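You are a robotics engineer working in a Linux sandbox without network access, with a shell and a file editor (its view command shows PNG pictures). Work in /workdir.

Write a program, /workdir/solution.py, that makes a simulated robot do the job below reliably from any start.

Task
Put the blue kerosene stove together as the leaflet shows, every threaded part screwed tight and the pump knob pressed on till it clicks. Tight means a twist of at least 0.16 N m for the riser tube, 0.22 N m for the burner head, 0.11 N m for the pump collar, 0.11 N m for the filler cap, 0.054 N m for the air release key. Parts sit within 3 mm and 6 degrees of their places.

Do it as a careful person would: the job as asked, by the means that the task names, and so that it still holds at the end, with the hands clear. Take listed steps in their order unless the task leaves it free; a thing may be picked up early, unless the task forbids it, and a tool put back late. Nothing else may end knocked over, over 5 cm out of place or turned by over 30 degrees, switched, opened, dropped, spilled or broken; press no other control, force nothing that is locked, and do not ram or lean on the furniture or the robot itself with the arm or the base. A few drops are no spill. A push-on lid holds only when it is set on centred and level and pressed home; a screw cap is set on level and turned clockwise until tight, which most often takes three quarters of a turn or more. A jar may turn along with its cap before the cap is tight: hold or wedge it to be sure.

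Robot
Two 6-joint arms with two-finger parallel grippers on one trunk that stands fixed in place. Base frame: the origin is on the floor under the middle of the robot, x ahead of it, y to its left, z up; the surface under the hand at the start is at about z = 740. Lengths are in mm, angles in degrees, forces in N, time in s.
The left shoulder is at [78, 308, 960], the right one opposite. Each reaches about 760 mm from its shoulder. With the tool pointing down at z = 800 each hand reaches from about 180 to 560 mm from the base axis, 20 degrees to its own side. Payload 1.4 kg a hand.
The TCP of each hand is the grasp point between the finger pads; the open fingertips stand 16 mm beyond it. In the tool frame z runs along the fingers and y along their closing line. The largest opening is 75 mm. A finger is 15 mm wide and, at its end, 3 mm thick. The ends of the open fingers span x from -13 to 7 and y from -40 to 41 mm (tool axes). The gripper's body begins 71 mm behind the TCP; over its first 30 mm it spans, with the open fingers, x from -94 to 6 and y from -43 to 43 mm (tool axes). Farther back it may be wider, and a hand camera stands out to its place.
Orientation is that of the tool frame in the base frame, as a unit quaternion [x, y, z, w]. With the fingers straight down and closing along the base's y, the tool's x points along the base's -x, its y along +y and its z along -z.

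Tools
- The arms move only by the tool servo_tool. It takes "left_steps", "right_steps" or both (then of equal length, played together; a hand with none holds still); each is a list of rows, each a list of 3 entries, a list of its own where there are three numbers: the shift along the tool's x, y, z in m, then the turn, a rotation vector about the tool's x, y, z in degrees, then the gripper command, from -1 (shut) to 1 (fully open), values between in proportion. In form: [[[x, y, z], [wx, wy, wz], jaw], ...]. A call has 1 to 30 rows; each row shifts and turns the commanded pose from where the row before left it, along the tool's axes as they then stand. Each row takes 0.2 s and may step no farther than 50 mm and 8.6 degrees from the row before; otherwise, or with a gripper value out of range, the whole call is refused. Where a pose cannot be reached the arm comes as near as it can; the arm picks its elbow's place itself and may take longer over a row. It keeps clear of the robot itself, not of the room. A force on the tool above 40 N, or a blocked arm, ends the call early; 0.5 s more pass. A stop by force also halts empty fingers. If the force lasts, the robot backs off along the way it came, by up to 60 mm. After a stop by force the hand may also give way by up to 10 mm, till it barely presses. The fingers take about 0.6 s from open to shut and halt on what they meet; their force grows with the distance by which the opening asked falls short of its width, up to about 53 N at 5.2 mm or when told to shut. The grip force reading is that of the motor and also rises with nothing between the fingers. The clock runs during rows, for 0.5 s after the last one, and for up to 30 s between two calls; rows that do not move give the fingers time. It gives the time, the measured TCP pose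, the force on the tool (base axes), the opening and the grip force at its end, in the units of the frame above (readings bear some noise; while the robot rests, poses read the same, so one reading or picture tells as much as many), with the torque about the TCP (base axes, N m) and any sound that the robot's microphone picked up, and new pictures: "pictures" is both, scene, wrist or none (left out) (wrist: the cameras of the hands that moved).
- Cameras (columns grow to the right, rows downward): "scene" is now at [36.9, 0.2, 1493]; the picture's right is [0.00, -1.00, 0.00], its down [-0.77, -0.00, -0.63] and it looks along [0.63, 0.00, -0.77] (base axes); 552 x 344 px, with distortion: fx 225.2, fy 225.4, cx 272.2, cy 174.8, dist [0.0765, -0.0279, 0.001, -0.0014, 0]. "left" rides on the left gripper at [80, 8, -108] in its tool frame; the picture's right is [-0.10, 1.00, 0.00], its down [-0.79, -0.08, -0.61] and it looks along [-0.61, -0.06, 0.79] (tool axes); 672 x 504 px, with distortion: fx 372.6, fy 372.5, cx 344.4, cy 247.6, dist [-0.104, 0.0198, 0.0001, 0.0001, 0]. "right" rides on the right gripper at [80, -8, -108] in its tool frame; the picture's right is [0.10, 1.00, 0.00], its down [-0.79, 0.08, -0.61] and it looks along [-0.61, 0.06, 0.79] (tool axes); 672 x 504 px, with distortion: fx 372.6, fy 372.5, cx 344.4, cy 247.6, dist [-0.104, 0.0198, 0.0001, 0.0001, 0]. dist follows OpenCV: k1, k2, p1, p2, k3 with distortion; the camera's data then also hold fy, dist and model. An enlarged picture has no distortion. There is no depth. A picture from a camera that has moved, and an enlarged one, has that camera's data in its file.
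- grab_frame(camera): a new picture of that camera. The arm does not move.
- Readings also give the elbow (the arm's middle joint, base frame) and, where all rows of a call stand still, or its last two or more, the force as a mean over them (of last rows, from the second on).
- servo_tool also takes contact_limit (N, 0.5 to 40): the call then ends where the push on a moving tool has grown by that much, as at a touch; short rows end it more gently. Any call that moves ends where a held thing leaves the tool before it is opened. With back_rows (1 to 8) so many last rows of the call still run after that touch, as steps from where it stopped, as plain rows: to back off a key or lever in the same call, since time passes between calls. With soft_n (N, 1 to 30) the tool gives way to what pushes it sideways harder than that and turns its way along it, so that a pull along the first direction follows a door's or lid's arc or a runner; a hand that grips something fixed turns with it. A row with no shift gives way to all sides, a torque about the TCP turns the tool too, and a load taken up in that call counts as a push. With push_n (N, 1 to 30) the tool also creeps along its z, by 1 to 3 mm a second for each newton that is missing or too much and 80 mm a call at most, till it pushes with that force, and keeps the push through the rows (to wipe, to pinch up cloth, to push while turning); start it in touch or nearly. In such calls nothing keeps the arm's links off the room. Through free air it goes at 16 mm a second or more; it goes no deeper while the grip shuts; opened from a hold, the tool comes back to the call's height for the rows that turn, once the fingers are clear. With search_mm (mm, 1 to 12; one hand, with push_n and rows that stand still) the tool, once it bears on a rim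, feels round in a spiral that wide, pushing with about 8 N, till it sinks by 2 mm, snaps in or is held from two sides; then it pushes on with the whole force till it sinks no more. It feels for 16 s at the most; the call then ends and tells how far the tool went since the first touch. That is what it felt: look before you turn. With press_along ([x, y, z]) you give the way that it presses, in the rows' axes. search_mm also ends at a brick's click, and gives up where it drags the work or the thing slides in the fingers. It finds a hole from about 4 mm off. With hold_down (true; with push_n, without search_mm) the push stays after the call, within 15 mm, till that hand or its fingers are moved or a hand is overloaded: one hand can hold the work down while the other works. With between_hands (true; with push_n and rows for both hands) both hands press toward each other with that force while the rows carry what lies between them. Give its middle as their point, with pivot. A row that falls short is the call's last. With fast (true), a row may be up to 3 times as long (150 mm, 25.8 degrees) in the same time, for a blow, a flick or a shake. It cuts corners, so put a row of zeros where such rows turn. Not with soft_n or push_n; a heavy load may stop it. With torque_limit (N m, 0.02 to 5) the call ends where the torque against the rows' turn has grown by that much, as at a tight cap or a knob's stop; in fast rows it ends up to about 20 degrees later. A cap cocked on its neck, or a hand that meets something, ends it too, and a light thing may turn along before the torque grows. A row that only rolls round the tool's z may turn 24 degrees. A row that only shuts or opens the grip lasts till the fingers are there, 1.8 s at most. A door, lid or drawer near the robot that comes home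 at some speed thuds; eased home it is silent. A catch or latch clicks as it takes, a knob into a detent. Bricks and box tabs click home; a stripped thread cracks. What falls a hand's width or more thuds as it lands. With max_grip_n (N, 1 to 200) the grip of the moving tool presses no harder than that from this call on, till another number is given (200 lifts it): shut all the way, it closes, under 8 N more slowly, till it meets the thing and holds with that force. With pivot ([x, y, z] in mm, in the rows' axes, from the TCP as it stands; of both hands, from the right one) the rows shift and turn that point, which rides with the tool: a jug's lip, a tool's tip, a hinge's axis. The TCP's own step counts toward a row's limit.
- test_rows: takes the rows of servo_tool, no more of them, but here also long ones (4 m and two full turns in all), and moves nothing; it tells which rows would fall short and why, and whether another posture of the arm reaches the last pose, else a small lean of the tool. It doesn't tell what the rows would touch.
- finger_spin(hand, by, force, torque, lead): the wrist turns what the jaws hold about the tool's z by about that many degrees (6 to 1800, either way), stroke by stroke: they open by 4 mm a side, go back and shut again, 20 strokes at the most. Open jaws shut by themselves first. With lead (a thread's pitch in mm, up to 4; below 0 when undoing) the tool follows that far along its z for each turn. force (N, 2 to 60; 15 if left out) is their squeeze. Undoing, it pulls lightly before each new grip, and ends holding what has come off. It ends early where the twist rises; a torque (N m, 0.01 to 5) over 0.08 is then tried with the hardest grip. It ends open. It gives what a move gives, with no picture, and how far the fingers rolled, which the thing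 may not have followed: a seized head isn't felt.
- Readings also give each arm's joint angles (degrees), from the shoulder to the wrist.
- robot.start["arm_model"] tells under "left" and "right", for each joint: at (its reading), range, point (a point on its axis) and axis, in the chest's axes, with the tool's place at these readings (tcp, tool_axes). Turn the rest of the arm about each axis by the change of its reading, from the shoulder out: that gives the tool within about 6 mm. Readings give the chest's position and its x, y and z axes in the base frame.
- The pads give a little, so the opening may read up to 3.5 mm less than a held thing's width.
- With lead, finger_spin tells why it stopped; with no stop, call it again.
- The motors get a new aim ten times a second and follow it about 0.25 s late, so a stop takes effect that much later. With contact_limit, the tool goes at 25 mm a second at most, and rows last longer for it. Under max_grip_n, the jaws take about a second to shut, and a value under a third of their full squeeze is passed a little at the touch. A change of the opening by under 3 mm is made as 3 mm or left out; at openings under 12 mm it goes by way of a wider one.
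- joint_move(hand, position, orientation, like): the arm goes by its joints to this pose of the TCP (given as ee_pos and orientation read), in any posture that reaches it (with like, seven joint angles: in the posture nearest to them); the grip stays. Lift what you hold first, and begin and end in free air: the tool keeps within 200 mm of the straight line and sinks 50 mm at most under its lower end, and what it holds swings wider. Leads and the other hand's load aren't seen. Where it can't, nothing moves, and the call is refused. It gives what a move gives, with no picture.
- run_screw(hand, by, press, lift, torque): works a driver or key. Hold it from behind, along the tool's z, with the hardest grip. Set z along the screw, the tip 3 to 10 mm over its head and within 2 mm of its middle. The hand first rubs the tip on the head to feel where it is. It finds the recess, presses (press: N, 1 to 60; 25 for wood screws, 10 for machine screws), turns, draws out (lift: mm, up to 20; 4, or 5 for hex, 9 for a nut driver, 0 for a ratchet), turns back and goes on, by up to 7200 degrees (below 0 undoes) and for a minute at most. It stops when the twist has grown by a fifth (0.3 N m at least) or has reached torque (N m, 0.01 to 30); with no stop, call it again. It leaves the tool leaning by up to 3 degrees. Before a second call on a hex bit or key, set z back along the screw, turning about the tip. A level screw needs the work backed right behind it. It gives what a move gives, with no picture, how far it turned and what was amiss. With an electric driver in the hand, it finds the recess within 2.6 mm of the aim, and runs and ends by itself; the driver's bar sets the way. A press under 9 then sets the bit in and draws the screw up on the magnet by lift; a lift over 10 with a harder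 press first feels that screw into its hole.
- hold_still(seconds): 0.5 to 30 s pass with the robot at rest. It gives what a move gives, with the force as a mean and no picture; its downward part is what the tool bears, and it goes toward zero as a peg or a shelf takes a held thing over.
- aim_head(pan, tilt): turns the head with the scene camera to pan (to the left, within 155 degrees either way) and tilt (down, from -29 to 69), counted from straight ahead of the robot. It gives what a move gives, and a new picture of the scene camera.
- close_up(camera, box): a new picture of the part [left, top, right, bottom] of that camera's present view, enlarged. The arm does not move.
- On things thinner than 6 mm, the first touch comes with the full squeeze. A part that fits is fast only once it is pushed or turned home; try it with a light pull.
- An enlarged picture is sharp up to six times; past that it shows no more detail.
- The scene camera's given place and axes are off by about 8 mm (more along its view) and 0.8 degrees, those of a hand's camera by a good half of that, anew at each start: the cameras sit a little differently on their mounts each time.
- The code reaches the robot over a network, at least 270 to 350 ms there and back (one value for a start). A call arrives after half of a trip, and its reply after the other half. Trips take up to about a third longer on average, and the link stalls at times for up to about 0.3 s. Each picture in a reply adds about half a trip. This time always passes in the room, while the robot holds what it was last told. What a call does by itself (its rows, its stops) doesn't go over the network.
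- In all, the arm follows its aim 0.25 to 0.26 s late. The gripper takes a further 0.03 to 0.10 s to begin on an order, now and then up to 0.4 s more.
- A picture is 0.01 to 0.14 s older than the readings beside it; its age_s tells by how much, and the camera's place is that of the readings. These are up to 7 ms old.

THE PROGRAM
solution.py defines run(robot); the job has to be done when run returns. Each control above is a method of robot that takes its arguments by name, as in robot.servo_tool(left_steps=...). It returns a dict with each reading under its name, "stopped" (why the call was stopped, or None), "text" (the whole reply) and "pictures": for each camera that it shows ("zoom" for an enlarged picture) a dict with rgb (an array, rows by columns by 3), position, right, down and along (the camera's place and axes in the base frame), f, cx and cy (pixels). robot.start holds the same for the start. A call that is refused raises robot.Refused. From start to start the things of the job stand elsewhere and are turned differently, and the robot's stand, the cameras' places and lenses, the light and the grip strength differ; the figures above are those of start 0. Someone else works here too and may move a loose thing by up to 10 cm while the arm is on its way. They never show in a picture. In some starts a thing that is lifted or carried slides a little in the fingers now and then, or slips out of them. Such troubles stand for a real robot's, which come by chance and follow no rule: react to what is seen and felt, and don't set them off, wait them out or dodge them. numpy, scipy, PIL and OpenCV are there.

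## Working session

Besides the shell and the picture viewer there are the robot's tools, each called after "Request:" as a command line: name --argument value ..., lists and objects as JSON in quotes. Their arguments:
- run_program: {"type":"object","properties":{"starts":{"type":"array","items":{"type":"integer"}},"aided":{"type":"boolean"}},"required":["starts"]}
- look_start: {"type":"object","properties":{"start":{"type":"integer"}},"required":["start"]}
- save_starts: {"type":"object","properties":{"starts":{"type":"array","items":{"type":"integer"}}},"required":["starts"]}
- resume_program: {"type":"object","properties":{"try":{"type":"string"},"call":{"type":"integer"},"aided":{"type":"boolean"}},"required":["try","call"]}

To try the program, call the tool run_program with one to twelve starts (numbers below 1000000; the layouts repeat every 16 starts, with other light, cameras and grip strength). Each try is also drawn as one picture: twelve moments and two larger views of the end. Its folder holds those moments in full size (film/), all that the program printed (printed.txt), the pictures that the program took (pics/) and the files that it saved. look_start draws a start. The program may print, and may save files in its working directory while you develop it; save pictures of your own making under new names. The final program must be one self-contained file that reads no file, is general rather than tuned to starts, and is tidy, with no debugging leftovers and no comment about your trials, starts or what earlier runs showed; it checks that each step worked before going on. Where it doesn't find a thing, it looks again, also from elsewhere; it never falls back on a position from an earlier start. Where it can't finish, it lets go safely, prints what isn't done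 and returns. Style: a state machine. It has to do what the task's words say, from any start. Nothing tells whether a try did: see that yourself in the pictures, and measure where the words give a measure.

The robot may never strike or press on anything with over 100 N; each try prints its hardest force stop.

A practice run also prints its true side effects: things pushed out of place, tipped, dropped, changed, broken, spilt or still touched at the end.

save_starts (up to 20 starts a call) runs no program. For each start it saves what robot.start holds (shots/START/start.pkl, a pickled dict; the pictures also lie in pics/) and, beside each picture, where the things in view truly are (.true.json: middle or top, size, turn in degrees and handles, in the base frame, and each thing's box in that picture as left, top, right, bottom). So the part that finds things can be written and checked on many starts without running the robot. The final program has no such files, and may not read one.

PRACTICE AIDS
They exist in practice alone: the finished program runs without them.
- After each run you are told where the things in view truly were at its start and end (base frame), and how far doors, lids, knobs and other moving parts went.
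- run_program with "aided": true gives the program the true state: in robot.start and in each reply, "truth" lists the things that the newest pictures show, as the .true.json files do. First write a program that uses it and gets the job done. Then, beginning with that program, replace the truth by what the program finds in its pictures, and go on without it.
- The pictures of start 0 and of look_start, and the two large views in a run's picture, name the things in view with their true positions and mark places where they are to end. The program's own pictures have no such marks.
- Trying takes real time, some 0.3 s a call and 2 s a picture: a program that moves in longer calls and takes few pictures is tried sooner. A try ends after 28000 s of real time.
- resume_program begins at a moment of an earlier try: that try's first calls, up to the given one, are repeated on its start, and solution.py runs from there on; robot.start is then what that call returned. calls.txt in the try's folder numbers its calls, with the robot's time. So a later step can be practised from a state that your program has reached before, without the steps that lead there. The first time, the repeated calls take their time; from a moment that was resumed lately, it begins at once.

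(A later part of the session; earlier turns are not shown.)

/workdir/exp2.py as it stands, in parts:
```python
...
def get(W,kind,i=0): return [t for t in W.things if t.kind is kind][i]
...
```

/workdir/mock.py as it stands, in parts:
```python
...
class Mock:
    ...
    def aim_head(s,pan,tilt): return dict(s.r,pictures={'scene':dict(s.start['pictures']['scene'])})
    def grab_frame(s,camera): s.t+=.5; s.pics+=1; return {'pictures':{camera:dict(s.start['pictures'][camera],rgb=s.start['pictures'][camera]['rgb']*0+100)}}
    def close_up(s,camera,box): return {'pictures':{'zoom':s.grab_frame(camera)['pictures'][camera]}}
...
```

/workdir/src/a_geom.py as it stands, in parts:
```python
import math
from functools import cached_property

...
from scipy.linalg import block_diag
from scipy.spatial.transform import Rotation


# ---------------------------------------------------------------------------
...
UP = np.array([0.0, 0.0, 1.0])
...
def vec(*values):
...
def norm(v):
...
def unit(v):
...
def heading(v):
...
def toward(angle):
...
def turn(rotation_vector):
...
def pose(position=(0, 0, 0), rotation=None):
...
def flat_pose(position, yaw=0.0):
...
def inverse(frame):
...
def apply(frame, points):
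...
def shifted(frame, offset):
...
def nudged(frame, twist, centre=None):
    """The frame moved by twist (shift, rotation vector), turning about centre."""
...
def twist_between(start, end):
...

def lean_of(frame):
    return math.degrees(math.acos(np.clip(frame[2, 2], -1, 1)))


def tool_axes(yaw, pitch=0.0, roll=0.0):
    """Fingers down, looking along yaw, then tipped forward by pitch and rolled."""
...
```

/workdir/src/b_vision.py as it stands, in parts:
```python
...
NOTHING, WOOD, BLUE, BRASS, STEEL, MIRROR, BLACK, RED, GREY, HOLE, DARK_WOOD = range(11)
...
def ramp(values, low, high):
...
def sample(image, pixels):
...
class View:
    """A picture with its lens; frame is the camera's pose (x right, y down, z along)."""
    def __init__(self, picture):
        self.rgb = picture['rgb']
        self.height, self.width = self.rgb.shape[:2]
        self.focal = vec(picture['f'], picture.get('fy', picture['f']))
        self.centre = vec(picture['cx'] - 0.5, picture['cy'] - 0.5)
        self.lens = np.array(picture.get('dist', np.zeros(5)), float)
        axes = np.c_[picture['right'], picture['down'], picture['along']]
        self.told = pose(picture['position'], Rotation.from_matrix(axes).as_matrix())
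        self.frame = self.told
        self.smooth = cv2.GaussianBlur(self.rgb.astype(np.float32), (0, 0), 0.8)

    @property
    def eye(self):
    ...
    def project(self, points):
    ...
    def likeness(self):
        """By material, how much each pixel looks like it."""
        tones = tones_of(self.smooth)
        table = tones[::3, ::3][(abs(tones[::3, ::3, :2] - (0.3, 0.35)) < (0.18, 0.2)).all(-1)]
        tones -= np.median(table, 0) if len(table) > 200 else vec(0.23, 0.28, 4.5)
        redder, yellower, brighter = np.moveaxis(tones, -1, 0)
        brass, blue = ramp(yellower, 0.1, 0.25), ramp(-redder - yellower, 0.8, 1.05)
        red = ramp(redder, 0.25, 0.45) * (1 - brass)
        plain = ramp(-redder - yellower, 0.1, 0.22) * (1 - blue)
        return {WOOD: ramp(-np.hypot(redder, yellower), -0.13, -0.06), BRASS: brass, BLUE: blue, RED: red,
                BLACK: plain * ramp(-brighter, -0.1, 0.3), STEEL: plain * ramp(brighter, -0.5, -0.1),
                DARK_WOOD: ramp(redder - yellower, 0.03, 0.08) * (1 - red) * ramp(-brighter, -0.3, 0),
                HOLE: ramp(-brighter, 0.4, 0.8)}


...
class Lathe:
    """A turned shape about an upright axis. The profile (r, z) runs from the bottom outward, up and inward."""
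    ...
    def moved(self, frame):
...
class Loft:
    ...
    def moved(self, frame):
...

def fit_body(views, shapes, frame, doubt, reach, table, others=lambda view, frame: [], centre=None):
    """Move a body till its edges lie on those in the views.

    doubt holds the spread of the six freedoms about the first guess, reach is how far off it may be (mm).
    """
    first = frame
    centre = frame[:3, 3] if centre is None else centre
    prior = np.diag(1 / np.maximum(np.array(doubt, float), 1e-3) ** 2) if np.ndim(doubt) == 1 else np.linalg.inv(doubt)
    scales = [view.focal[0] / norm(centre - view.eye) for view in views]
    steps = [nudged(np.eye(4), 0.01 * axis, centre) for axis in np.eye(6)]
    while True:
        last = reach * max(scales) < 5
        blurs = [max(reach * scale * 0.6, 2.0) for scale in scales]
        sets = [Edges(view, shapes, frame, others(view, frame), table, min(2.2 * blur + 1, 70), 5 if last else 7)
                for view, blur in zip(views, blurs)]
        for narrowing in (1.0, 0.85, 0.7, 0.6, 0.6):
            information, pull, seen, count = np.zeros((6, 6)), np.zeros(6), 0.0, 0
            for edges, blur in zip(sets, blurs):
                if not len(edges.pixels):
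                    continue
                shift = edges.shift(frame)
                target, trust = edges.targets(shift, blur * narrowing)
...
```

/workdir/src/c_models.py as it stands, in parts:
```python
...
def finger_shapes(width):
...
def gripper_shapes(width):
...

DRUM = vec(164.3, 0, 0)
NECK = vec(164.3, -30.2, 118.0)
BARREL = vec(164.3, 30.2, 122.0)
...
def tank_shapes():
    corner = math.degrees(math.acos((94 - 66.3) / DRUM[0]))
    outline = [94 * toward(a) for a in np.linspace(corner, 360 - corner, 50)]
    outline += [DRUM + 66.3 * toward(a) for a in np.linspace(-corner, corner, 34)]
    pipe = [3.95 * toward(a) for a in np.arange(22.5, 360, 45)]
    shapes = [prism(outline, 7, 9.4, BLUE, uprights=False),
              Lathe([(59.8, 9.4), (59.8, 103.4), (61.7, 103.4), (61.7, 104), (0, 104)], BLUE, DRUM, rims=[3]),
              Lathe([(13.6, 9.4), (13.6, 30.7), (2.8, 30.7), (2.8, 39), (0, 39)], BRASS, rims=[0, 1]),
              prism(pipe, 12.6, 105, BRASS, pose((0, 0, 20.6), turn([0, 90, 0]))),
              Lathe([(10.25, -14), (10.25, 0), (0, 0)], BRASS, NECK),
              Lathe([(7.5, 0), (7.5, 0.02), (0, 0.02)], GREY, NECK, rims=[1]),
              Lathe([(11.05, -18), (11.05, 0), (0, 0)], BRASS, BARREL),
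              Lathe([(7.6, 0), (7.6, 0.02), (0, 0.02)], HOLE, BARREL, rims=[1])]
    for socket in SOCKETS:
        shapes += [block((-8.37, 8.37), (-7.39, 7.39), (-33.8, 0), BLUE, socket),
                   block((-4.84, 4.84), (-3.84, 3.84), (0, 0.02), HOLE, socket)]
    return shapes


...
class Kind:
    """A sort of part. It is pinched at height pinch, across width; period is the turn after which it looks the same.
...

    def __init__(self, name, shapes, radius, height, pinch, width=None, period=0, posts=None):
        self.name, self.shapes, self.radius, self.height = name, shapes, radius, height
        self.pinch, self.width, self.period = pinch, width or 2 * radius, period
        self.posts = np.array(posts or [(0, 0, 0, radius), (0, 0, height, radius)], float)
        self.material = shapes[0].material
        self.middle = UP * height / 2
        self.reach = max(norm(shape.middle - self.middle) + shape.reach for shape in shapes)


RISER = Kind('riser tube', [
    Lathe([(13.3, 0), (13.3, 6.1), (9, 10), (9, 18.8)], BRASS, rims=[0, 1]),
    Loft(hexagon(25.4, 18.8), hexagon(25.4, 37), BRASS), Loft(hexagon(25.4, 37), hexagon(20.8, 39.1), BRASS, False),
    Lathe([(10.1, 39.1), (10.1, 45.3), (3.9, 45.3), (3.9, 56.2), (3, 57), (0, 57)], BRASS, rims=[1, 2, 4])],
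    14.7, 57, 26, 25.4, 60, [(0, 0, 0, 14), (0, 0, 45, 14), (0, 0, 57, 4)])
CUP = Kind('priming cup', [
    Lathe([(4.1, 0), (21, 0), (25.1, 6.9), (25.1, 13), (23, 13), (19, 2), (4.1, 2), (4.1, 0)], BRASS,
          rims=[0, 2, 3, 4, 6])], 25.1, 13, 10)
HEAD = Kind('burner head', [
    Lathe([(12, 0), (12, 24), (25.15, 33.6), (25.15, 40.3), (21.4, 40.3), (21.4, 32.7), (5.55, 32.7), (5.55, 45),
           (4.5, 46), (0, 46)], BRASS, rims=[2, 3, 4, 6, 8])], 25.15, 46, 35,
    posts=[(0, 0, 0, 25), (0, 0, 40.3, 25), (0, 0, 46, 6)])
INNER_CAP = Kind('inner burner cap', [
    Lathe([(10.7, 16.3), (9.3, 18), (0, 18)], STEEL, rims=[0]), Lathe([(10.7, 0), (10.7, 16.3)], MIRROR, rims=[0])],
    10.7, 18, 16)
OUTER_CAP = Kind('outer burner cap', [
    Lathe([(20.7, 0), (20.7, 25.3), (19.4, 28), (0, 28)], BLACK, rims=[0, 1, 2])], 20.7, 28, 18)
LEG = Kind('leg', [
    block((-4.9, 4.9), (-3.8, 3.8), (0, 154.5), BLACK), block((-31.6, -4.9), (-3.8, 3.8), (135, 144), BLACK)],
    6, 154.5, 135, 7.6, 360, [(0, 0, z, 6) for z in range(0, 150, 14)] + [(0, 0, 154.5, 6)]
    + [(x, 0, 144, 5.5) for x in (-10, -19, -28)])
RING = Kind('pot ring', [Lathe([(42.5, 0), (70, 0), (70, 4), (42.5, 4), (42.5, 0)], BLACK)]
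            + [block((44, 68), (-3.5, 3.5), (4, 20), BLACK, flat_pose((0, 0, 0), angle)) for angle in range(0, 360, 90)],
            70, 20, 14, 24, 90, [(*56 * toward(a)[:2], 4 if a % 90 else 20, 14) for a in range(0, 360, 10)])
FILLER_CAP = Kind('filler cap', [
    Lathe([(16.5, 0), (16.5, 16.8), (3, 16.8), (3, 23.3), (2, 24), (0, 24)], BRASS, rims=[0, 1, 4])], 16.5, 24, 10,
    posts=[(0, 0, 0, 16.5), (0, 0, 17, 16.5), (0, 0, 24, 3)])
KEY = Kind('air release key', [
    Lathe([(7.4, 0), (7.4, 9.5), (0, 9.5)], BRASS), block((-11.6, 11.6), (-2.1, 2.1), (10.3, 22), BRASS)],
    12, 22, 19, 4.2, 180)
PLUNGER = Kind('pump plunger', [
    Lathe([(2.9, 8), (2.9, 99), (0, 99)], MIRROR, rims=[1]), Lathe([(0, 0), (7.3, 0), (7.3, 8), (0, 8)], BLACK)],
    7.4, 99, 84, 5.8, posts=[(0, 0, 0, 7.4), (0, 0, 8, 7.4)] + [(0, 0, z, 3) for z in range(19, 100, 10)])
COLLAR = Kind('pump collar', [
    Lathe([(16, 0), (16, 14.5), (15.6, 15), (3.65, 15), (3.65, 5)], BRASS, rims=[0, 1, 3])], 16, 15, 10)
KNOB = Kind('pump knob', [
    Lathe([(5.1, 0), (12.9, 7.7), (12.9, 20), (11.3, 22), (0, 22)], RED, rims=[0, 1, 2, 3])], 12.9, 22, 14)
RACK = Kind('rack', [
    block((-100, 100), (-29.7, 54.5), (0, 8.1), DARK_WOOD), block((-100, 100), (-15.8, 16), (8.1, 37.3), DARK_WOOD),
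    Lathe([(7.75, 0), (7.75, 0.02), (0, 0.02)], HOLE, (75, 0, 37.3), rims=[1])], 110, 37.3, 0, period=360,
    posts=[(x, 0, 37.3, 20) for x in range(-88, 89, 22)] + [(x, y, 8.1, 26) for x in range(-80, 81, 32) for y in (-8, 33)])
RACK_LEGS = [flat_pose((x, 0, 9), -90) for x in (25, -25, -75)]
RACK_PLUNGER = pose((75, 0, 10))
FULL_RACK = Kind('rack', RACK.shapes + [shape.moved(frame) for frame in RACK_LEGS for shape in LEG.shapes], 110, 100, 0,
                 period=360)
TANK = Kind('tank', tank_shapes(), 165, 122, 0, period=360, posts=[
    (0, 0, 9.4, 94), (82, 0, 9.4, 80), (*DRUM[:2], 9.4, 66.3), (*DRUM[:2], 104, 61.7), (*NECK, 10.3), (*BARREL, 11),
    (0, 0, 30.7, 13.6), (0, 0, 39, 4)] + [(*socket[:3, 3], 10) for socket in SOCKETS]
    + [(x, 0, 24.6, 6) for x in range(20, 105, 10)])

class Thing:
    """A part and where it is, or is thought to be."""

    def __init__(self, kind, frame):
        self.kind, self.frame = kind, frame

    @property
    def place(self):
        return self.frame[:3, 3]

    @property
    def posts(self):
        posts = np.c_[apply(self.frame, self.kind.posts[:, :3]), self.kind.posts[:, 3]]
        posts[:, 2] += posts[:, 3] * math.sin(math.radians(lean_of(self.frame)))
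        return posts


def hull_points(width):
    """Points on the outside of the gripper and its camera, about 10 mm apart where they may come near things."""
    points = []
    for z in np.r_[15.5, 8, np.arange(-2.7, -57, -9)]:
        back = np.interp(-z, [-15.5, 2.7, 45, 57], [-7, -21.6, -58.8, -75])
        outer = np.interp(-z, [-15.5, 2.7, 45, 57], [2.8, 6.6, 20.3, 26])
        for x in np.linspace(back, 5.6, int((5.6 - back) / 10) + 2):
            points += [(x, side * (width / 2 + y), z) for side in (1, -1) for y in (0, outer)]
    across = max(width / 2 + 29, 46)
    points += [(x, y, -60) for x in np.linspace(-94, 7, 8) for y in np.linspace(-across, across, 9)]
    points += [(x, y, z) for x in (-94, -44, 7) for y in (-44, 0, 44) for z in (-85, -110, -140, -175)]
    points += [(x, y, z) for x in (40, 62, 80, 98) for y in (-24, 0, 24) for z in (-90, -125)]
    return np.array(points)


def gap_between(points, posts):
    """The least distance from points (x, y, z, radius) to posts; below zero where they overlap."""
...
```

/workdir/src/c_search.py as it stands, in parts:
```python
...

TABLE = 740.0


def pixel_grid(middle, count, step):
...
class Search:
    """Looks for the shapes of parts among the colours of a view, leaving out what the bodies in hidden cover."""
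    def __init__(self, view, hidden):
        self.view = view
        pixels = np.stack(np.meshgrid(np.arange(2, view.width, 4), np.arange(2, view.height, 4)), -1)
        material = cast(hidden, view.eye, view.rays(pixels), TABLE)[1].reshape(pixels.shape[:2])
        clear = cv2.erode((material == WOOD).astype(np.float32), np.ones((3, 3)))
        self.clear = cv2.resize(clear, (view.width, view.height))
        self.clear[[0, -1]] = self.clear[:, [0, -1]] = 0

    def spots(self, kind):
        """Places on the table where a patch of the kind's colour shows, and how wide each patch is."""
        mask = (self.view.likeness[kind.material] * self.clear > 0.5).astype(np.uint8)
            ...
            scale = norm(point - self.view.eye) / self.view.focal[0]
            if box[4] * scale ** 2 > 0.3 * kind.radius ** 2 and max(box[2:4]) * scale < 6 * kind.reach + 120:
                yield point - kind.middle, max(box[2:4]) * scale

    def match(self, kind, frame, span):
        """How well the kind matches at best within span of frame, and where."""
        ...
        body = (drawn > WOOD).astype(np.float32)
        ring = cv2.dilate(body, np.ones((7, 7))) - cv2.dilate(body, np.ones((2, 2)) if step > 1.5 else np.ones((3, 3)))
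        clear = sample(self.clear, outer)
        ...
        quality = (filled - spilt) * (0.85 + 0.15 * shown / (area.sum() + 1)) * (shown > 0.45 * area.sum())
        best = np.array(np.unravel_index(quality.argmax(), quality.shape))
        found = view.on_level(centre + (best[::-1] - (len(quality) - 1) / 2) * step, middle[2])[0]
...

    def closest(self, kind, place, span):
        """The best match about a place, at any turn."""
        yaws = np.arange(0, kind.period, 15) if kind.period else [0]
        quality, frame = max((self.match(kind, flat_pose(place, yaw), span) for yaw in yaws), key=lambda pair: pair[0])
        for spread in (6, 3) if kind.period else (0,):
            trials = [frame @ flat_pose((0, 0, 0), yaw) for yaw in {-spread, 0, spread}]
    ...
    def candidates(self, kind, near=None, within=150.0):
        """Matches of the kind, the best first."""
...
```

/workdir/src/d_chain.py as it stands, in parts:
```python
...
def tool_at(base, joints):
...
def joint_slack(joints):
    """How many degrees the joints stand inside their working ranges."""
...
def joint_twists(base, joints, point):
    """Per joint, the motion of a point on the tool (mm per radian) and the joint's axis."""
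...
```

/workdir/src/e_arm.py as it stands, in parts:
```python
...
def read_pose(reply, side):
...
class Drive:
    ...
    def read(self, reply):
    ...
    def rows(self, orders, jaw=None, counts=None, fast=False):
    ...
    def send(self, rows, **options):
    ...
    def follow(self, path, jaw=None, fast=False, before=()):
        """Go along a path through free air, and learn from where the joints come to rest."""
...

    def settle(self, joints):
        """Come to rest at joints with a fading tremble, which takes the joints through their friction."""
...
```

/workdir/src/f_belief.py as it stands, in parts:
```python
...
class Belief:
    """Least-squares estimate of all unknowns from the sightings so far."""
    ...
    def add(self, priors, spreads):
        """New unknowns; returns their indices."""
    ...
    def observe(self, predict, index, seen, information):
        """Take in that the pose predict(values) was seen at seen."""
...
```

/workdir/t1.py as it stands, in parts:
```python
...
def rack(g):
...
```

```bash
cd /workdir && python3 - <<'E'
p='src/b_vision.py'; s=open(p).read()
s=s.replace("brass, blue = ramp(yellower, 0.1, 0.25), ramp","brass, blue = ramp(yellower + 0.2 * np.maximum(brighter, 0), 0.15, 0.3), ramp")
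s=s.replace("red = ramp(redder, 0.25, 0.45) * (1 - brass)","red = ramp(redder, 0.35, 0.6) * (1 - brass)")
s=s.replace("HOLE: ramp(-brighter, 0.4, 0.8)}","HOLE: ramp(-brighter, 0.1, 0.6)}")
open(p,'w').write(s)
p='src/c_models.py'; s=open(p).read()
s=s.replace("""    Lathe([(16, 0), (16, 14.5), (15.6, 15), (3.65, 15), (3.65, 5)], BRASS, rims=[0, 1, 3])], 16, 15, 10)""",
"""    Lathe([(16, 0), (16, 14.5), (15.6, 15), (0, 15)], BRASS, rims=[0, 1]), hole(3.65, (0, 0, 15))], 16, 15, 10)""")
s=s.replace("Lathe([(7.75, 0), (7.75, 0.02), (0, 0.02)], HOLE, (75, 0, 37.3), rims=[1])","hole(7.75, (75, 0, 37.3))")
s=s.replace("Lathe([(7.6, 0), (7.6, 0.02), (0, 0.02)], HOLE, BARREL, rims=[1])","hole(7.6, BARREL)")
s=s.replace("Lathe([(7.5, 0), (7.5, 0.02), (0, 0.02)], GREY, NECK, rims=[1])","hole(7.5, NECK)")
s=s.replace("DRUM = vec(","""def hole(radius, at):
    return Lathe([(radius, 0), (radius, 0.02), (0, 0.02)], HOLE, at, rims=[1])


DRUM = vec(""",1)
open(p,'w').write(s)
p='src/c_search.py'; s=open(p).read()
a=s.index("        ring = cv2"); b=s.index("        best = np")
s=s[:a]+'''        margin = 3 if step > 0.8 else 5
        ring = cv2.dilate(body, np.ones((margin + 4,) * 2)) - cv2.dilate(body, np.ones((margin,) * 2))
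        clear = sample(self.clear, outer)

        def total(mask, material=None):
            image = clear if material is None else sample(view.likeness[material], outer) * clear
            return cv2.matchTemplate(image, mask.astype(np.float32), cv2.TM_CCORR)
        shown = {material: total(drawn == material) for material in set(np.unique(drawn)) & set(view.likeness) - {WOOD}}
        weights = {material: (np.maximum(area, 0) + 1) ** -0.5 for material, area in shown.items()}
        filled = sum(total(drawn == material, material) * weights[material] for material in shown)
        filled = filled / (sum(shown[material] * weights[material] for material in shown) + 0.1)
        around = total(ring) + 1
        spilt = (0.6 * total(ring, kind.material) + 0.4 * (around - total(ring, WOOD))) / around
        share = total(body) / (body.sum() + 1)
        quality = (filled - spilt) * (0.85 + 0.15 * share) * (share > 0.45)
'''+s[b:]
open(p,'w').write(s)
E
python3 ts1.py | cut -c1-170
```

```text
101 tank [0.62] [-20. -14.] 3 1.11 | [-9. -9.  0.] 0.63 | rack [0.8, 0.18] [  1. -10.] 0 2.14
     head 0.91/0.80  cup 0.87/0.71  tube 0.92/0.66  cap 0.90/0.84  coll 0.87/0.77  key 0.83/0.58  cap 0.98/0.63  cap 0.94/0.48  knob 0.79/-0.00  ring 0.84/0.22   7.28
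102 tank [0.65] [-11.   6.] -5 1.05 | [-16.  10.   0.] 0.74 | rack [0.91, 0.33] [ 4. -6.] 1 2.2
     head 0.93/0.68  cup 0.76/0.74  tube 0.92/0.80  cap 0.91/0.88  coll 0.92/0.76  key 0.88/0.59  cap 0.98/0.73  cap 0.95/0.42  knob 0.82/0.00  ring 0.92/0.21   5.47
103 tank [0.52] [-6. 12.] -4 1.05 | [-10.   7.   0.] 0.83 | rack [0.83] [-1. -6.] -1 1.09
     head 0.92/0.79  cup 0.88/0.75  tube 0.92/0.73  cap 0.94/0.87  coll 0.89/0.62  key 0.89/0.51  cap 0.98/0.34  cap 0.93/0.41  knob 0.75/0.00  ring 0.92/0.19   7.36
104 tank [0.63] [-4. -7.] 1 1.03 | [ 4. -5.  0.] 0.84 | rack [0.85, 0.37, 0.36] [-2. -2.] 0 3.18
     head 0.87/0.50  cup 0.81/0.56  tube 0.93/0.67  cap 0.86/0.87  coll 0.87/0.66  key 0.83/0.66  cap 0.98/0.72  cap 0.96/0.43  knob 0.75/0.00  ring 0.91/0.23   6.84
105 tank [0.67] [ 12. -14.] -2 1.03 | [ 14. -11.   0.] 0.8 | rack [0.86, 0.69] [ 0. -3.] 2 2.07
     head 0.90/0.84  cup 0.84/0.64  tube 0.92/0.66  cap 0.96/0.85  coll 0.89/0.75  key 0.88/0.53  cap 0.98/0.57  cap 0.93/0.40  knob 0.79/0.00  ring 0.93/0.20   6.64
106 tank [0.51] [ -2. -14.] 0 1.04 | [-2. -8.  0.] 0.66 | rack [0.87, 0.32, 0.31] [ 7. -6.] -1 3.01
     head 0.89/0.81  cup 0.89/0.70  tube 0.93/0.74  cap 0.97/0.84  coll 0.86/0.77  key 0.86/0.53  cap 0.97/0.59  cap 0.93/0.41  knob 0.78/0.00  ring 0.88/0.19   7.25
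107 tank [0.58] [  1. -12.] 0 1.04 | [ 7. -6.  0.] 0.84 | rack [0.94, 0.34] [-2. -0.] -1 2.04
     head 0.91/0.86  cup 0.85/0.63  tube 0.94/0.71  cap 0.94/0.90  coll 0.90/0.78  key 0.91/0.54  cap 0.99/0.34  cap 0.92/0.40  knob 0.80/0.00  ring 0.90/0.21   5.6
108 tank [0.56] [-17.  -1.] 0 1.07 | [-14.   3.   0.] 0.72 | rack [0.84, 0.36, 0.32] [ 2. -5.] -2 3.17
     head 0.93/0.81  cup 0.87/0.76  tube 0.84/0.69  cap 0.51/0.85  coll 0.89/0.59  key 0.87/0.79  cap 0.96/0.57  cap 0.92/0.41  knob 0.64/0.00  ring 0.86/0.25   7.61
109 tank [0.72] [-14.   1.] 2 1.03 | [-7.  5.  0.] 0.81 | rack [0.87, 0.34] [-1. -1.] 0 2.1
     head 0.90/0.82  cup 0.88/0.67  tube 0.91/0.75  cap 0.94/0.86  coll 0.91/0.82  key 0.88/0.56  cap 0.95/0.73  cap 0.95/0.41  knob 0.80/0.00  ring 0.95/0.20   5.54
110 tank [0.61] [ 2. -4.] 4 1.03 | [4. 1. 0.] 0.83 | rack [0.8] [5. 0.] -1 1.08
     head 0.93/0.79  cup 0.90/0.67  tube 0.94/0.69  cap 0.74/0.87  coll 0.91/0.66  key 0.88/0.72  cap 0.97/0.50  cap 0.94/0.39  knob 0.80/0.00  ring 0.91/0.21   5.97
111 tank [0.6] [ 9. -2.] -2 1.05 | [ 3. -2.  0.] 0.73 | rack [0.81] [-6. -7.] -1 1.05
     head 0.93/0.79  cup 0.90/0.66  tube 0.92/0.81  cap 0.89/0.87  coll 0.89/0.72  key 0.90/0.50  cap 0.98/0.83  cap 0.92/0.42  knob 0.72/0.00  ring 0.92/0.24   6.08
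113 tank [0.53] [ -4. -13.] 0 1.03 | [  0. -11.   0.] 0.71 | rack [0.86, 0.37, 0.34] [ 7. -5.] 0 2.99
     head 0.92/0.83  cup 0.85/0.78  tube 0.91/0.70  cap 0.96/0.86  coll 0.89/0.81  key 0.82/0.53  cap 0.98/0.73  cap 0.93/0.43  knob 0.76/0.00  ring 0.87/0.20   6.9
```

```bash
cd /workdir
python3 - <<'E'
p='src/c_models.py'; s=open(p).read()
a=s.index("class Thing:"); b=s.index("def hull_points")
s=s[:a]+'''class Thing:
    """A part and where it is thought to be: on the table, or at local in what carries it."""

    def __init__(self, kind, local, carrier=None):
        self.kind, self.local, self.carrier = kind, local, carrier

    @property
    def frame(self):
        return self.local if self.carrier is None else self.carrier.frame @ self.local

    @property
    def place(self):
        return self.frame[:3, 3]

    @property
    def posts(self):
        frame = self.frame
        posts = np.c_[apply(frame, self.kind.posts[:, :3]), self.kind.posts[:, 3]]
        posts[:, 2] += posts[:, 3] * math.sin(math.radians(lean_of(frame)))
        return posts

    def set(self, frame, carrier=None):
        self.local, self.carrier = frame if carrier is None else inverse(carrier.frame) @ frame, carrier


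'''+s[b:]
s=s.replace("def hull_points(width):","@lru_cache(maxsize=None)\ndef hull_points(width):")
open(p,'w').write(s)
p='src/a_geom.py'; s=open(p).read()
s=s.replace("import cached_property","import cached_property, lru_cache")
open(p,'w').write(s)

p='src/c_search.py'; s=open(p).read()
s=s.replace('''    def match(self, kind''','''    def shows(self, thing):
        """Whether the thing would be in plain sight where it is thought to be."""
        middle, radius = apply(thing.frame, thing.kind.middle), thing.kind.radius
        points = middle + [0.7 * radius * toward(angle) for angle in range(0, 360, 45)]
        steep = unit(self.view.eye - middle)[2] > 0.55 and (middle - self.view.eye) @ self.view.frame[:3, 2] > 40
        return steep and sample(self.clear, self.view.project(points)).mean() > 0.8

    def match(self, kind''')
s=s.replace("""    def closest(self, kind, place, span):
        \"\"\"The best match about a place, at any turn.\"\"\"
        yaws = np.arange(0, kind.period, 15) if kind.period else [0]
""","""    def closest(self, kind, place, span, yaw=None):
        \"\"\"The best match about a place, near that yaw or at any.\"\"\"
        yaws = np.arange(0, max(kind.period, 1), 15) if yaw is None else [yaw]
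""")
s+='''

def share_out(offers, eye, taken=()):
    """The best choice of at most one match (quality, frame) per kind such that no two claim the same patch."""
    if not offers:
        return 0.0, {}
    (kind, matches), rest = offers[0], offers[1:]
    best = share_out(rest, eye, taken)
    for quality, frame in matches:
        middle = apply(frame, kind.middle)
        apart = [norm(np.cross(middle - other, unit(middle - eye))) > 0.6 * (kind.radius + radius)
                 for other, radius in taken]
        if quality > GOOD_MATCH and all(apart):
            worth, chosen = share_out(rest, eye, (*taken, (middle, kind.radius)))
            if worth + quality - 0.3 > best[0]:
                best = worth + quality - 0.3, {**chosen, kind: frame}
    return best
'''
s=s.replace("TABLE = 740.0\n","TABLE = 740.0\nGOOD_MATCH = 0.6\n")
open(p,'w').write(s)

p='src/e_arm.py'; s=open(p).read()
s=s.replace("""    def settle(self, joints):""","""    def creep(self, joints):
        \"\"\"Make up for the little by which the joints have missed.\"\"\"
        miss, lead = joints - self.joints, self.order - self.joints - self.sag
        onward = np.sign(miss) * lead > 0.6 * self.friction
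        order = np.where(onward, self.order + miss, joints + self.sag + 0.9 * np.sign(miss) * self.friction)
        order = np.where(abs(miss) > 0.1, order, self.order)
        self.way = np.where(abs(miss) > 0.1, np.sign(miss), self.way)
        self.send(self.rows([order, order]))

    def settle(self, joints):""")
open(p,'w').write(s)
E
cat > src/g_bench.py <<'E'
from f_belief import *


# ---------------------------------------------------------------------------
# The things on the table
# ---------------------------------------------------------------------------

LOOSE_KINDS = (HEAD, CUP, RISER, FILLER_CAP, COLLAR, KEY, INNER_CAP, OUTER_CAP, KNOB, RING)
HEAD_AIMS = ((0, 56), (-25, 50), (25, 50), (0, 66), (0, 42))
TILES = [vec(x, y, TABLE + 20) for y in (-290, 340) for x in (380, 650)]


class Trouble(Exception):
    """A step did not work out."""


def zoomed(robot, camera, lens, at, magnify):
    half = vec(lens.width, lens.height) / magnify / 2
    middle = np.clip(lens.project(at), half, vec(lens.width, lens.height) - half)
    box = [int(round(edge)) for edge in np.r_[middle - half, middle + half]]
    return View(robot.close_up(camera=camera, box=box)['pictures']['zoom'])


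class Tank(Thing):
    """The tank's place (x, y, yaw) is among the unknowns of the belief."""

    def __init__(self, belief, frame):
        self.kind, self.carrier, self.belief = TANK, None, belief
        self.loosen(15, 4, frame)

    def loosen(self, shift, turning, frame=None):
        frame = self.frame if frame is None else frame
        self.unknowns = self.belief.add([*frame[:2, 3], yaw_of(frame)], [shift, shift, turning])

    @property
    def frame(self):
        return standing(self.belief.values[self.unknowns])


def standing(place):
    return flat_pose((place[0], place[1], TABLE), place[2])


class Bench:
    """The things on the table, as far as they are known."""

    def __init__(self, robot):
        self.robot, self.belief = robot, Belief()
        self.tank = self.rack = None
        self.parts, self.legs = {}, []
        self.scene_error = np.zeros(3)

    @property
    def things(self):
        return [thing for thing in (self.tank, self.rack, *self.legs, *self.parts.values()) if thing]

    @property
    def loose(self):
        return [thing for kind, thing in self.parts.items() if kind in LOOSE_KINDS and thing.carrier is None]

    def posts(self, without=()):
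        return np.vstack([np.zeros((0, 4))] + [thing.posts for thing in self.things if thing not in without])

    def bodies(self, without=()):
        return [(thing.kind.shapes, thing.frame) for thing in self.things if thing not in without]

    def overview(self, aim):
        view = View(self.robot.aim_head(pan=aim[0], tilt=aim[1])['pictures']['scene'])
        view.frame = shifted(view.told, -self.scene_error)
        DEV.view(view, self)  # dev
        return view

    def tile(self, wide, middle, across=720):
        magnify = wide.width * norm(middle - wide.eye) / (wide.focal[0] * across)
        view = zoomed(self.robot, 'scene', wide, middle, min(magnify, 6))
        view.frame = shifted(view.told, -self.scene_error)
        DEV.view(view, self)  # dev
        return view

    def find_tank(self, wide):
        matches = Search(wide, []).candidates(TANK)
        if matches and matches[0][0] > 0.3:
            frame = matches[0][1]
            view = self.tile(wide, apply(frame, TANK.middle), 520)
            fit = fit_body([view], TANK.shapes, frame, [10, 10, 0.1, 0.01, 0.01, 4], 18, TABLE)
            return standing([*fit.frame[:2, 3], yaw_of(fit.frame)]) if fit.support > 0.45 else None

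    def find_rack(self, views, near=None):
        """Look for the rack with what stands in it."""
        contents = [thing for thing in self.legs if thing.carrier is self.rack]
        kind = loaded_rack([leg.local for leg in contents] if self.rack else RACK_LEGS)
        hidden = self.bodies([self.rack, *contents, self.parts.get(PLUNGER), *self.loose])
        matches = [match for view in views for match in Search(view, view.gripper + hidden).candidates(kind, near, 220)]
        quality, frame = max(matches, key=lambda match: match[0], default=(0, None))
        if quality > GOOD_MATCH and self.rack:
            self.rack.set(frame)
        elif quality > GOOD_MATCH:
            self.rack = Thing(RACK, frame)
            self.legs = [Thing(LEG, local, self.rack) for local in RACK_LEGS]
            self.parts[PLUNGER] = Thing(PLUNGER, RACK_PLUNGER, self.rack)
        return quality > GOOD_MATCH

    def survey(self, aim):
        """Look over the whole table with the head's camera; returns the kinds of loose parts that it shows."""
        wide = self.overview(aim)
        if not self.tank:
            frame = self.find_tank(wide)
            if frame is None:
                return []
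            self.tank = Tank(self.belief, frame)
        views = [self.tile(wide, middle) for middle in TILES]
        self.find_rack(views, self.rack and self.rack.place)
        searches = [Search(view, self.bodies(self.loose)) for view in views]
        offers = []
        for kind in LOOSE_KINDS:
            if kind not in self.parts or self.parts[kind].carrier is None:
                matches = [match for search in searches for match in search.candidates(kind)]
                offers.append((kind, distinct(matches)))
        chosen = share_out(offers, wide.eye)[1]
        for kind, frame in chosen.items():
            self.parts.setdefault(kind, Thing(kind, frame)).set(frame)
        return list(chosen)

    def realign(self, before):
        """Carry the head camera's findings along with the tank, which it had seen at before."""
        error = before[:3, 3] - self.tank.place
        self.scene_error += error
        for thing in (self.rack, *self.loose):
            thing.set(shifted(thing.frame, -error))

    def refresh(self, view, wanted=None):
        """Bring the places of the loose parts in a hand's view up to date; returns those that it shows."""
        search = Search(view, view.gripper + self.bodies(self.loose))
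        offers = []
        for thing in self.loose:
            kind, shows = thing.kind, search.shows(thing) and norm(thing.place - view.eye) < 480
            if shows or thing is wanted:
                matches = [search.closest(kind, thing.place, 22, yaw_of(thing.frame))] if shows else []
                if not shows or matches[0][0] < 0.75:
                    matches += [(quality - 0.05, frame) for quality, frame in search.candidates(kind, thing.place)]
                offers.append((kind, distinct(matches)))
        unseen = [(apply(thing.frame, thing.kind.middle), thing.kind.radius)
                  for thing in self.loose if thing.kind not in dict(offers)]
        chosen = share_out(offers, view.eye, unseen)[1]
        DEV.say('refresh', [(k.name[-6:], round(float(m[0][0]), 2) if m else 0, round(norm(chosen[k][:3, 3] - self.parts[k].place)) if k in chosen else None) for k, m in offers])  # dev
        for kind, frame in chosen.items():
            self.parts[kind].set(frame)
        return [self.parts[kind] for kind in chosen]

    def sight(self, thing, views, shift=4.0, turning=5.0):
        """Fit a thing that stands on the table in views from one place, and learn from it about the arm."""
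        view, frozen, middle = views[0], views[0].frame, pose(thing.kind.middle)
        contents = [leg for leg in self.legs if leg.carrier is thing is self.rack]
        shapes = loaded_rack([leg.local for leg in contents]).shapes if contents else thing.kind.shapes
        unknowns = thing.unknowns if thing is self.tank else self.belief.add(
            [*thing.place[:2], yaw_of(thing.frame)], [50, 50, 20 if thing.kind.period else 0.01])

        def predict(values):
            return frozen @ inverse(view.place(values)) @ standing(values[unknowns]) @ middle
        index = np.r_[view.unknowns, unknowns]
        guess = predict(self.belief.values)
        if thing is self.tank:
            doubt = self.belief.doubt(predict, index)
            reach = 2.5 * math.sqrt(np.trace(doubt[:3, :3]))
        else:
            doubt = self.belief.doubt(predict, view.unknowns)
            doubt += np.diag(vec(shift, shift, 0, 0, 0, turning * bool(thing.kind.period)) ** 2)
            reach = 1.5 * shift
        others = view.gripper + self.bodies([thing, *contents])
        fit = fit_body(views, shapes, guess @ inverse(middle), 4 * doubt, reach, TABLE, others, guess[:3, 3])
        DEV.say('sight', thing.kind.name, round(reach, 1), twist_between(guess, fit.frame @ middle), round(fit.support, 2), fit.count)  # dev
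        if fit.support > 0.55:
            self.belief.observe(predict, index, fit.frame @ middle, fit.information)
            if thing is not self.tank:
                thing.set(standing(self.belief.values[unknowns]))
            return fit

    def sight_tank(self, views):
        """Fit the tank, searching the first view for it if it is not where it was."""
        fit = self.sight(self.tank, views)
        if not fit:
            matches = Search(views[0], views[0].gripper).candidates(TANK, self.tank.place, 300)
            if matches and matches[0][0] > 0.45:
                self.tank.loosen(10, 4, matches[0][1])
                fit = self.sight(self.tank, views)
        return fit
E
cat > src/h_hand.py <<'E'
from g_bench import *


# ---------------------------------------------------------------------------
# An arm with its gripper and camera
# ---------------------------------------------------------------------------

ARM_ERRORS = {'offsets': ([0] * 6, [1, 1, 1, 2.5, 2.5, 2.5]),
              'backlash': ([0.19, 0.02, 0.02, 0.1, 0.15, 0.08], [0.05] * 6),
              'droop': ([0] * 6, [0.01, 0.5, 0.5, 0.5, 0.5, 0.5]),
              'tool': ([0] * 6, [4, 4, 4, 1.5, 1.5, 1.5]),
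              'base': ([0] * 6, [4, 4, 3, 0.4, 0.4, 0.7])}
CLEAR_SIGHT = unit(vec(-0.3, -0.02, 1))
OPEN = 75.0


class Hand(Drive):
    """Poses here are where the tool truly is, as far as the belief tells."""

    def __init__(self, robot, side, bench):
        self.bench, self.belief = bench, bench.belief
        super().__init__(robot, side)
        self.unknowns = self.belief.add(*(np.ravel(column) for column in zip(*ARM_ERRORS.values())))
        self.lens = View(robot.start['pictures'][side])
        self.mount = inverse(read_pose(robot.start, side)) @ self.lens.told
        self.fingers = np.eye(4)
        self.parking = joints_for(self.base, pose((250, self.sign * 470, 985), tool_axes(self.sign * 40, 10)))

    @property
    def held(self):
        return next((thing for thing in self.bench.things if thing.carrier is self), None)

    def model(self, joints, play):
        """The pose of the camera's bracket at this posture, as a function of the unknowns."""
        middle = apply(tool_at(self.base, joints), vec(-44, 0, -100))
        levers = joint_twists(self.base, joints, middle)[0][:, 2] / 300

        def bracket(values):
            offsets, backlash, droop, slant, footing = values[self.unknowns].reshape(5, 6)
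            frame = tool_at(self.base, joints + offsets - backlash * play + droop * levers)
            return nudged(frame @ nudged(np.eye(4), slant), footing, self.base)
        return bracket

    def tool_for(self, joints, play=0):
        return self.model(joints, play)(self.belief.values) @ self.fingers

    @property
    def frame(self):
        return self.tool_for(self.joints, self.play)

    def joints_for(self, tool, play=0):
        """The joint readings at which the tool truly has this pose, or comes nearest to it."""
        joints = joints_for(self.base, tool, stretch=True)
        for _ in range(3):
            wanted = tool_at(self.base, joints) @ inverse(self.tool_for(joints, play)) @ tool
            joints = joints_for(self.base, wanted, stretch=True)
        return joints

    def reaches(self, tool, slack=0.0):
        return (joint_slack(joints_for(self.base, tool, stretch=True)) > -12
                and joint_slack(self.joints_for(tool)) > slack)

    def outline(self, width, kind=None, grip=None):
        """Points (x, y, z, radius) of the gripper and of what it holds, in the tool's frame."""
        points = hull_points(round(width))
        points = np.c_[points, np.zeros(len(points))]
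        if kind:
            points = np.vstack([points, np.c_[apply(grip, kind.posts[:, :3]), kind.posts[:, 3]]])
        return points

    def gap(self, tool, outline, posts):
        """The least distance to the posts and the table; fingertips and held parts may come down to the table."""
        points = np.c_[apply(tool, outline[:, :3]), outline[:, 3]]
        allowance = np.where((outline[:, 2] > -20) | (outline[:, 3] > 0), 15, 0)
        return min(gap_between(points, posts), (points[:, 2] + allowance).min() - TABLE)

    def line(self, goal, step=20.0, turning=6.0, start=None):
        start = self.frame if start is None else start
        twist = twist_between(start, goal)
        count = int(max(norm(twist[:3]) / step, norm(twist[3:]) / turning)) + 1
        return [self.joints_for(nudged(start, twist * part)) for part in np.arange(1, count + 1) / count]

    def raised(self, joints, height):
        """Joints with the tool lifted to height, tipped outward as far as the reach makes that necessary."""
        tool = tool_at(self.base, joints)
        tool[2, 3] = max(height, tool[2, 3])
        for tip in range(0, 50, 4):
            lifted = joints_for(self.base, nudged(tool, np.r_[0, 0, 0, tip * toward(joints[0] - 90)]))
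            if joint_slack(lifted) > -1:
                return lifted
        return joints - vec(0, 12, 0, 0, 0, 0)

    def route(self, start, end, width):
        """A path of joints that keeps clear of the things on the table."""
        held = self.held
        outline = self.outline(self.width, held.kind, held.local) if held else self.outline(width)
        posts = self.bench.posts([held])
        ends = [self.tool_for(joints) for joints in (start, end)]
        gaps = [self.gap(tool, outline, posts) for tool in ends]
        best, widest = None, -1e9
        for lift in (None, 0, 30, 60, 100, 150, 210):
            stops = [start, end]
            if lift is not None:
                height = max(tool[2, 3] for tool in ends) + lift
                stops[1:1] = [self.raised(joints, height) for joints in stops]
            path = [joints for pair in zip(stops, stops[1:]) for joints in self.between(*pair)]
            least = 1e9
            for joints in path:
                tool = self.tool_for(joints)
                wanted = min([28] + [gap + 0.25 * norm(tool[:3, 3] - near[:3, 3]) for gap, near in zip(gaps, ends)])
                least = min(least, self.gap(tool, outline, posts) - wanted + 1)
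            if least > widest:
                best, widest = path, least
            if least >= 0:
                break
        DEV.say('tight route', round(widest)) if widest < 0 else None  # dev
        return best

    def between(self, start, end):
        """Joints on the way from start to end, a row apart."""
        tools = [tool_at(self.base, joints) for joints in np.linspace(start, end, 5)]
        steps = [twist_between(*pair) for pair in zip(tools, tools[1:])]
        count = 4 * max(max(norm(step[:3]) / 48, norm(step[3:]) / 13) for step in steps)
        return list(np.linspace(start, end, int(count + 0.97) + 1)[1:])

    def travel(self, goal, jaw=None):
        """Go to a pose, or to joints, through free air."""
        end = self.joints_for(goal) if goal.ndim == 2 else goal
        path = self.route(self.joints, end, max(self.jaw, jaw or 0))
        self.follow(path + [end], jaw, fast=True)

    def go(self, goal, jaw=None, step=20.0):
        self.follow(self.line(goal, step), jaw)

    def park(self):
        if abs(self.joints - self.parking).max() > 8:
            self.travel(self.parking)

    def set_jaw(self, jaw, rows=3):
        self.send(self.rows([self.order] * rows, jaw))

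    def seeing(self, point, distance, pitch, roll, lean=0.0):
        """A tool pose from which point shows clear of the fingers."""
        axes = tool_axes(heading(point - self.base), pitch) @ turn([lean, 0, 0]) @ turn([0, 0, roll])
        return pose(point - axes @ (self.mount[:3, 3] + distance * CLEAR_SIGHT), axes)

    def visit(self, point, distance, roll=0.0, lean=0.0, pitch=0):
        """Go where the camera shows point, as upright as the reach allows; False if there is no such place."""
        outline, posts = self.outline(OPEN), self.bench.posts()
        for pitch in range(pitch, 56, 5):
            tool = self.seeing(point, distance, pitch, roll, lean)
            if self.reaches(tool, 2) and self.gap(tool, outline, posts) > 35:
                self.travel(tool, OPEN)
                return True
        return False

    def look(self, at=None, magnify=1.0):
        bracket = self.model(self.joints, self.play)
        self.lens.frame = bracket(self.belief.values) @ self.mount
        if at is None:
            view = View(self.robot.grab_frame(camera=self.side)['pictures'][self.side])
        else:
            view = zoomed(self.robot, self.side, self.lens, at, magnify)
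        view.place, view.unknowns = lambda values: bracket(values) @ self.mount, self.unknowns
        view.frame, view.tool = self.lens.frame, self.frame
        view.gripper = [(gripper_shapes(self.width), view.tool)]
        DEV.view(view, self.bench, self)  # dev
        return view

    def find_fingers(self, view):
        """Measure where the fingers stand before the camera."""
        others = [(gripper_shapes(self.width)[4:], view.tool)] + self.bench.bodies()
        fit = fit_body([view], finger_shapes(self.width), view.tool, [5, 5, 5, 0.01, 0.01, 0.01], 12, TABLE, others)
        DEV.say(self.side, 'fingers', (inverse(view.tool) @ fit.frame)[:3, 3], round(fit.support, 2))  # dev
        if fit.support > 0.6:
            self.fingers = self.fingers @ inverse(view.tool) @ fit.frame
            view.gripper = [(gripper_shapes(self.width), fit.frame)]
        return fit.support > 0.6
E
git init -q . 2>/dev/null; mv src/g_hand.py /tmp/g_hand_old.py
python3 - <<'E'
p='/workdir/src/b_vision.py'; s=open(p).read()
s=s.replace("others=lambda view, frame: [], centre=None","others=(), centre=None").replace("others(view, frame), table","list(others), table")
s=s.replace("        self.frame = self.told\n","        self.frame = self.told\n        self.gripper = []\n")
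open(p,'w').write(s)
p='/workdir/src/a_geom.py'; s=open(p).read()
s=s.replace("def lean_of(frame):","def yaw_of(frame):\n    return heading(frame[:3, 0])\n\n\ndef lean_of(frame):")
s=s.replace("from scipy.spatial.transform import Rotation\n","from scipy.spatial.transform import Rotation\nfrom devtap import DEV  # dev\n")
open(p,'w').write(s)
p='/workdir/src/c_models.py'; s=open(p).read()
a=s.index("FULL_RACK = "); b=s.index("TANK = Kind")
s=s[:a]+s[b:]
s=s.replace("class Thing:",'''def loaded_rack(legs):
    shapes = RACK.shapes + [shape.moved(frame) for frame in legs for shape in LEG.shapes]
    return Kind('rack', shapes, 110, 100 if legs else 37, 0, period=360)


class Thing:''')
s=s.replace("posts=None):\n        self.name","posts=None, middle=None):\n        self.name")
s=s.replace("self.middle = UP * height / 2","self.middle = UP * height / 2 if middle is None else vec(*middle)")
s=s.replace("period=360, posts=[\n    (0, 0, 9.4, 94)","period=360, middle=(70, 0, 40), posts=[\n    (0, 0, 9.4, 94)")
open(p,'w').write(s)
p='/workdir/src/c_search.py'; s=open(p).read()
s=s.replace("def share_out(",'''def distinct(matches):
    """The best few matches, each at a place of its own."""
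    kept = []
    for quality, frame in sorted(matches, key=lambda match: -match[0]):
        if all(norm(frame[:3, 3] - other[:3, 3]) > 18 for _, other in kept):
            kept.append((quality, frame))
    return kept[:3]


def share_out(''')
s=s.replace("""        self.view = view
        pixels""","""        self.view = view
        pixels""")
s=s.replace("yield point - kind.middle, max","yield point - UP * kind.middle[2], max")
s=s.replace("""        quality, frame = max((self.match(kind, flat_pose(place, yaw), span) for yaw in yaws), key=lambda pair: pair[0])
""","""        trials = [flat_pose(place, yaw) @ pose(-kind.middle * (1, 1, 0)) for yaw in yaws]
        quality, frame = max((self.match(kind, trial, span) for trial in trials), key=lambda pair: pair[0])
""")
open(p,'w').write(s)
E
rm -rf .git
```

```text
(no output)
```

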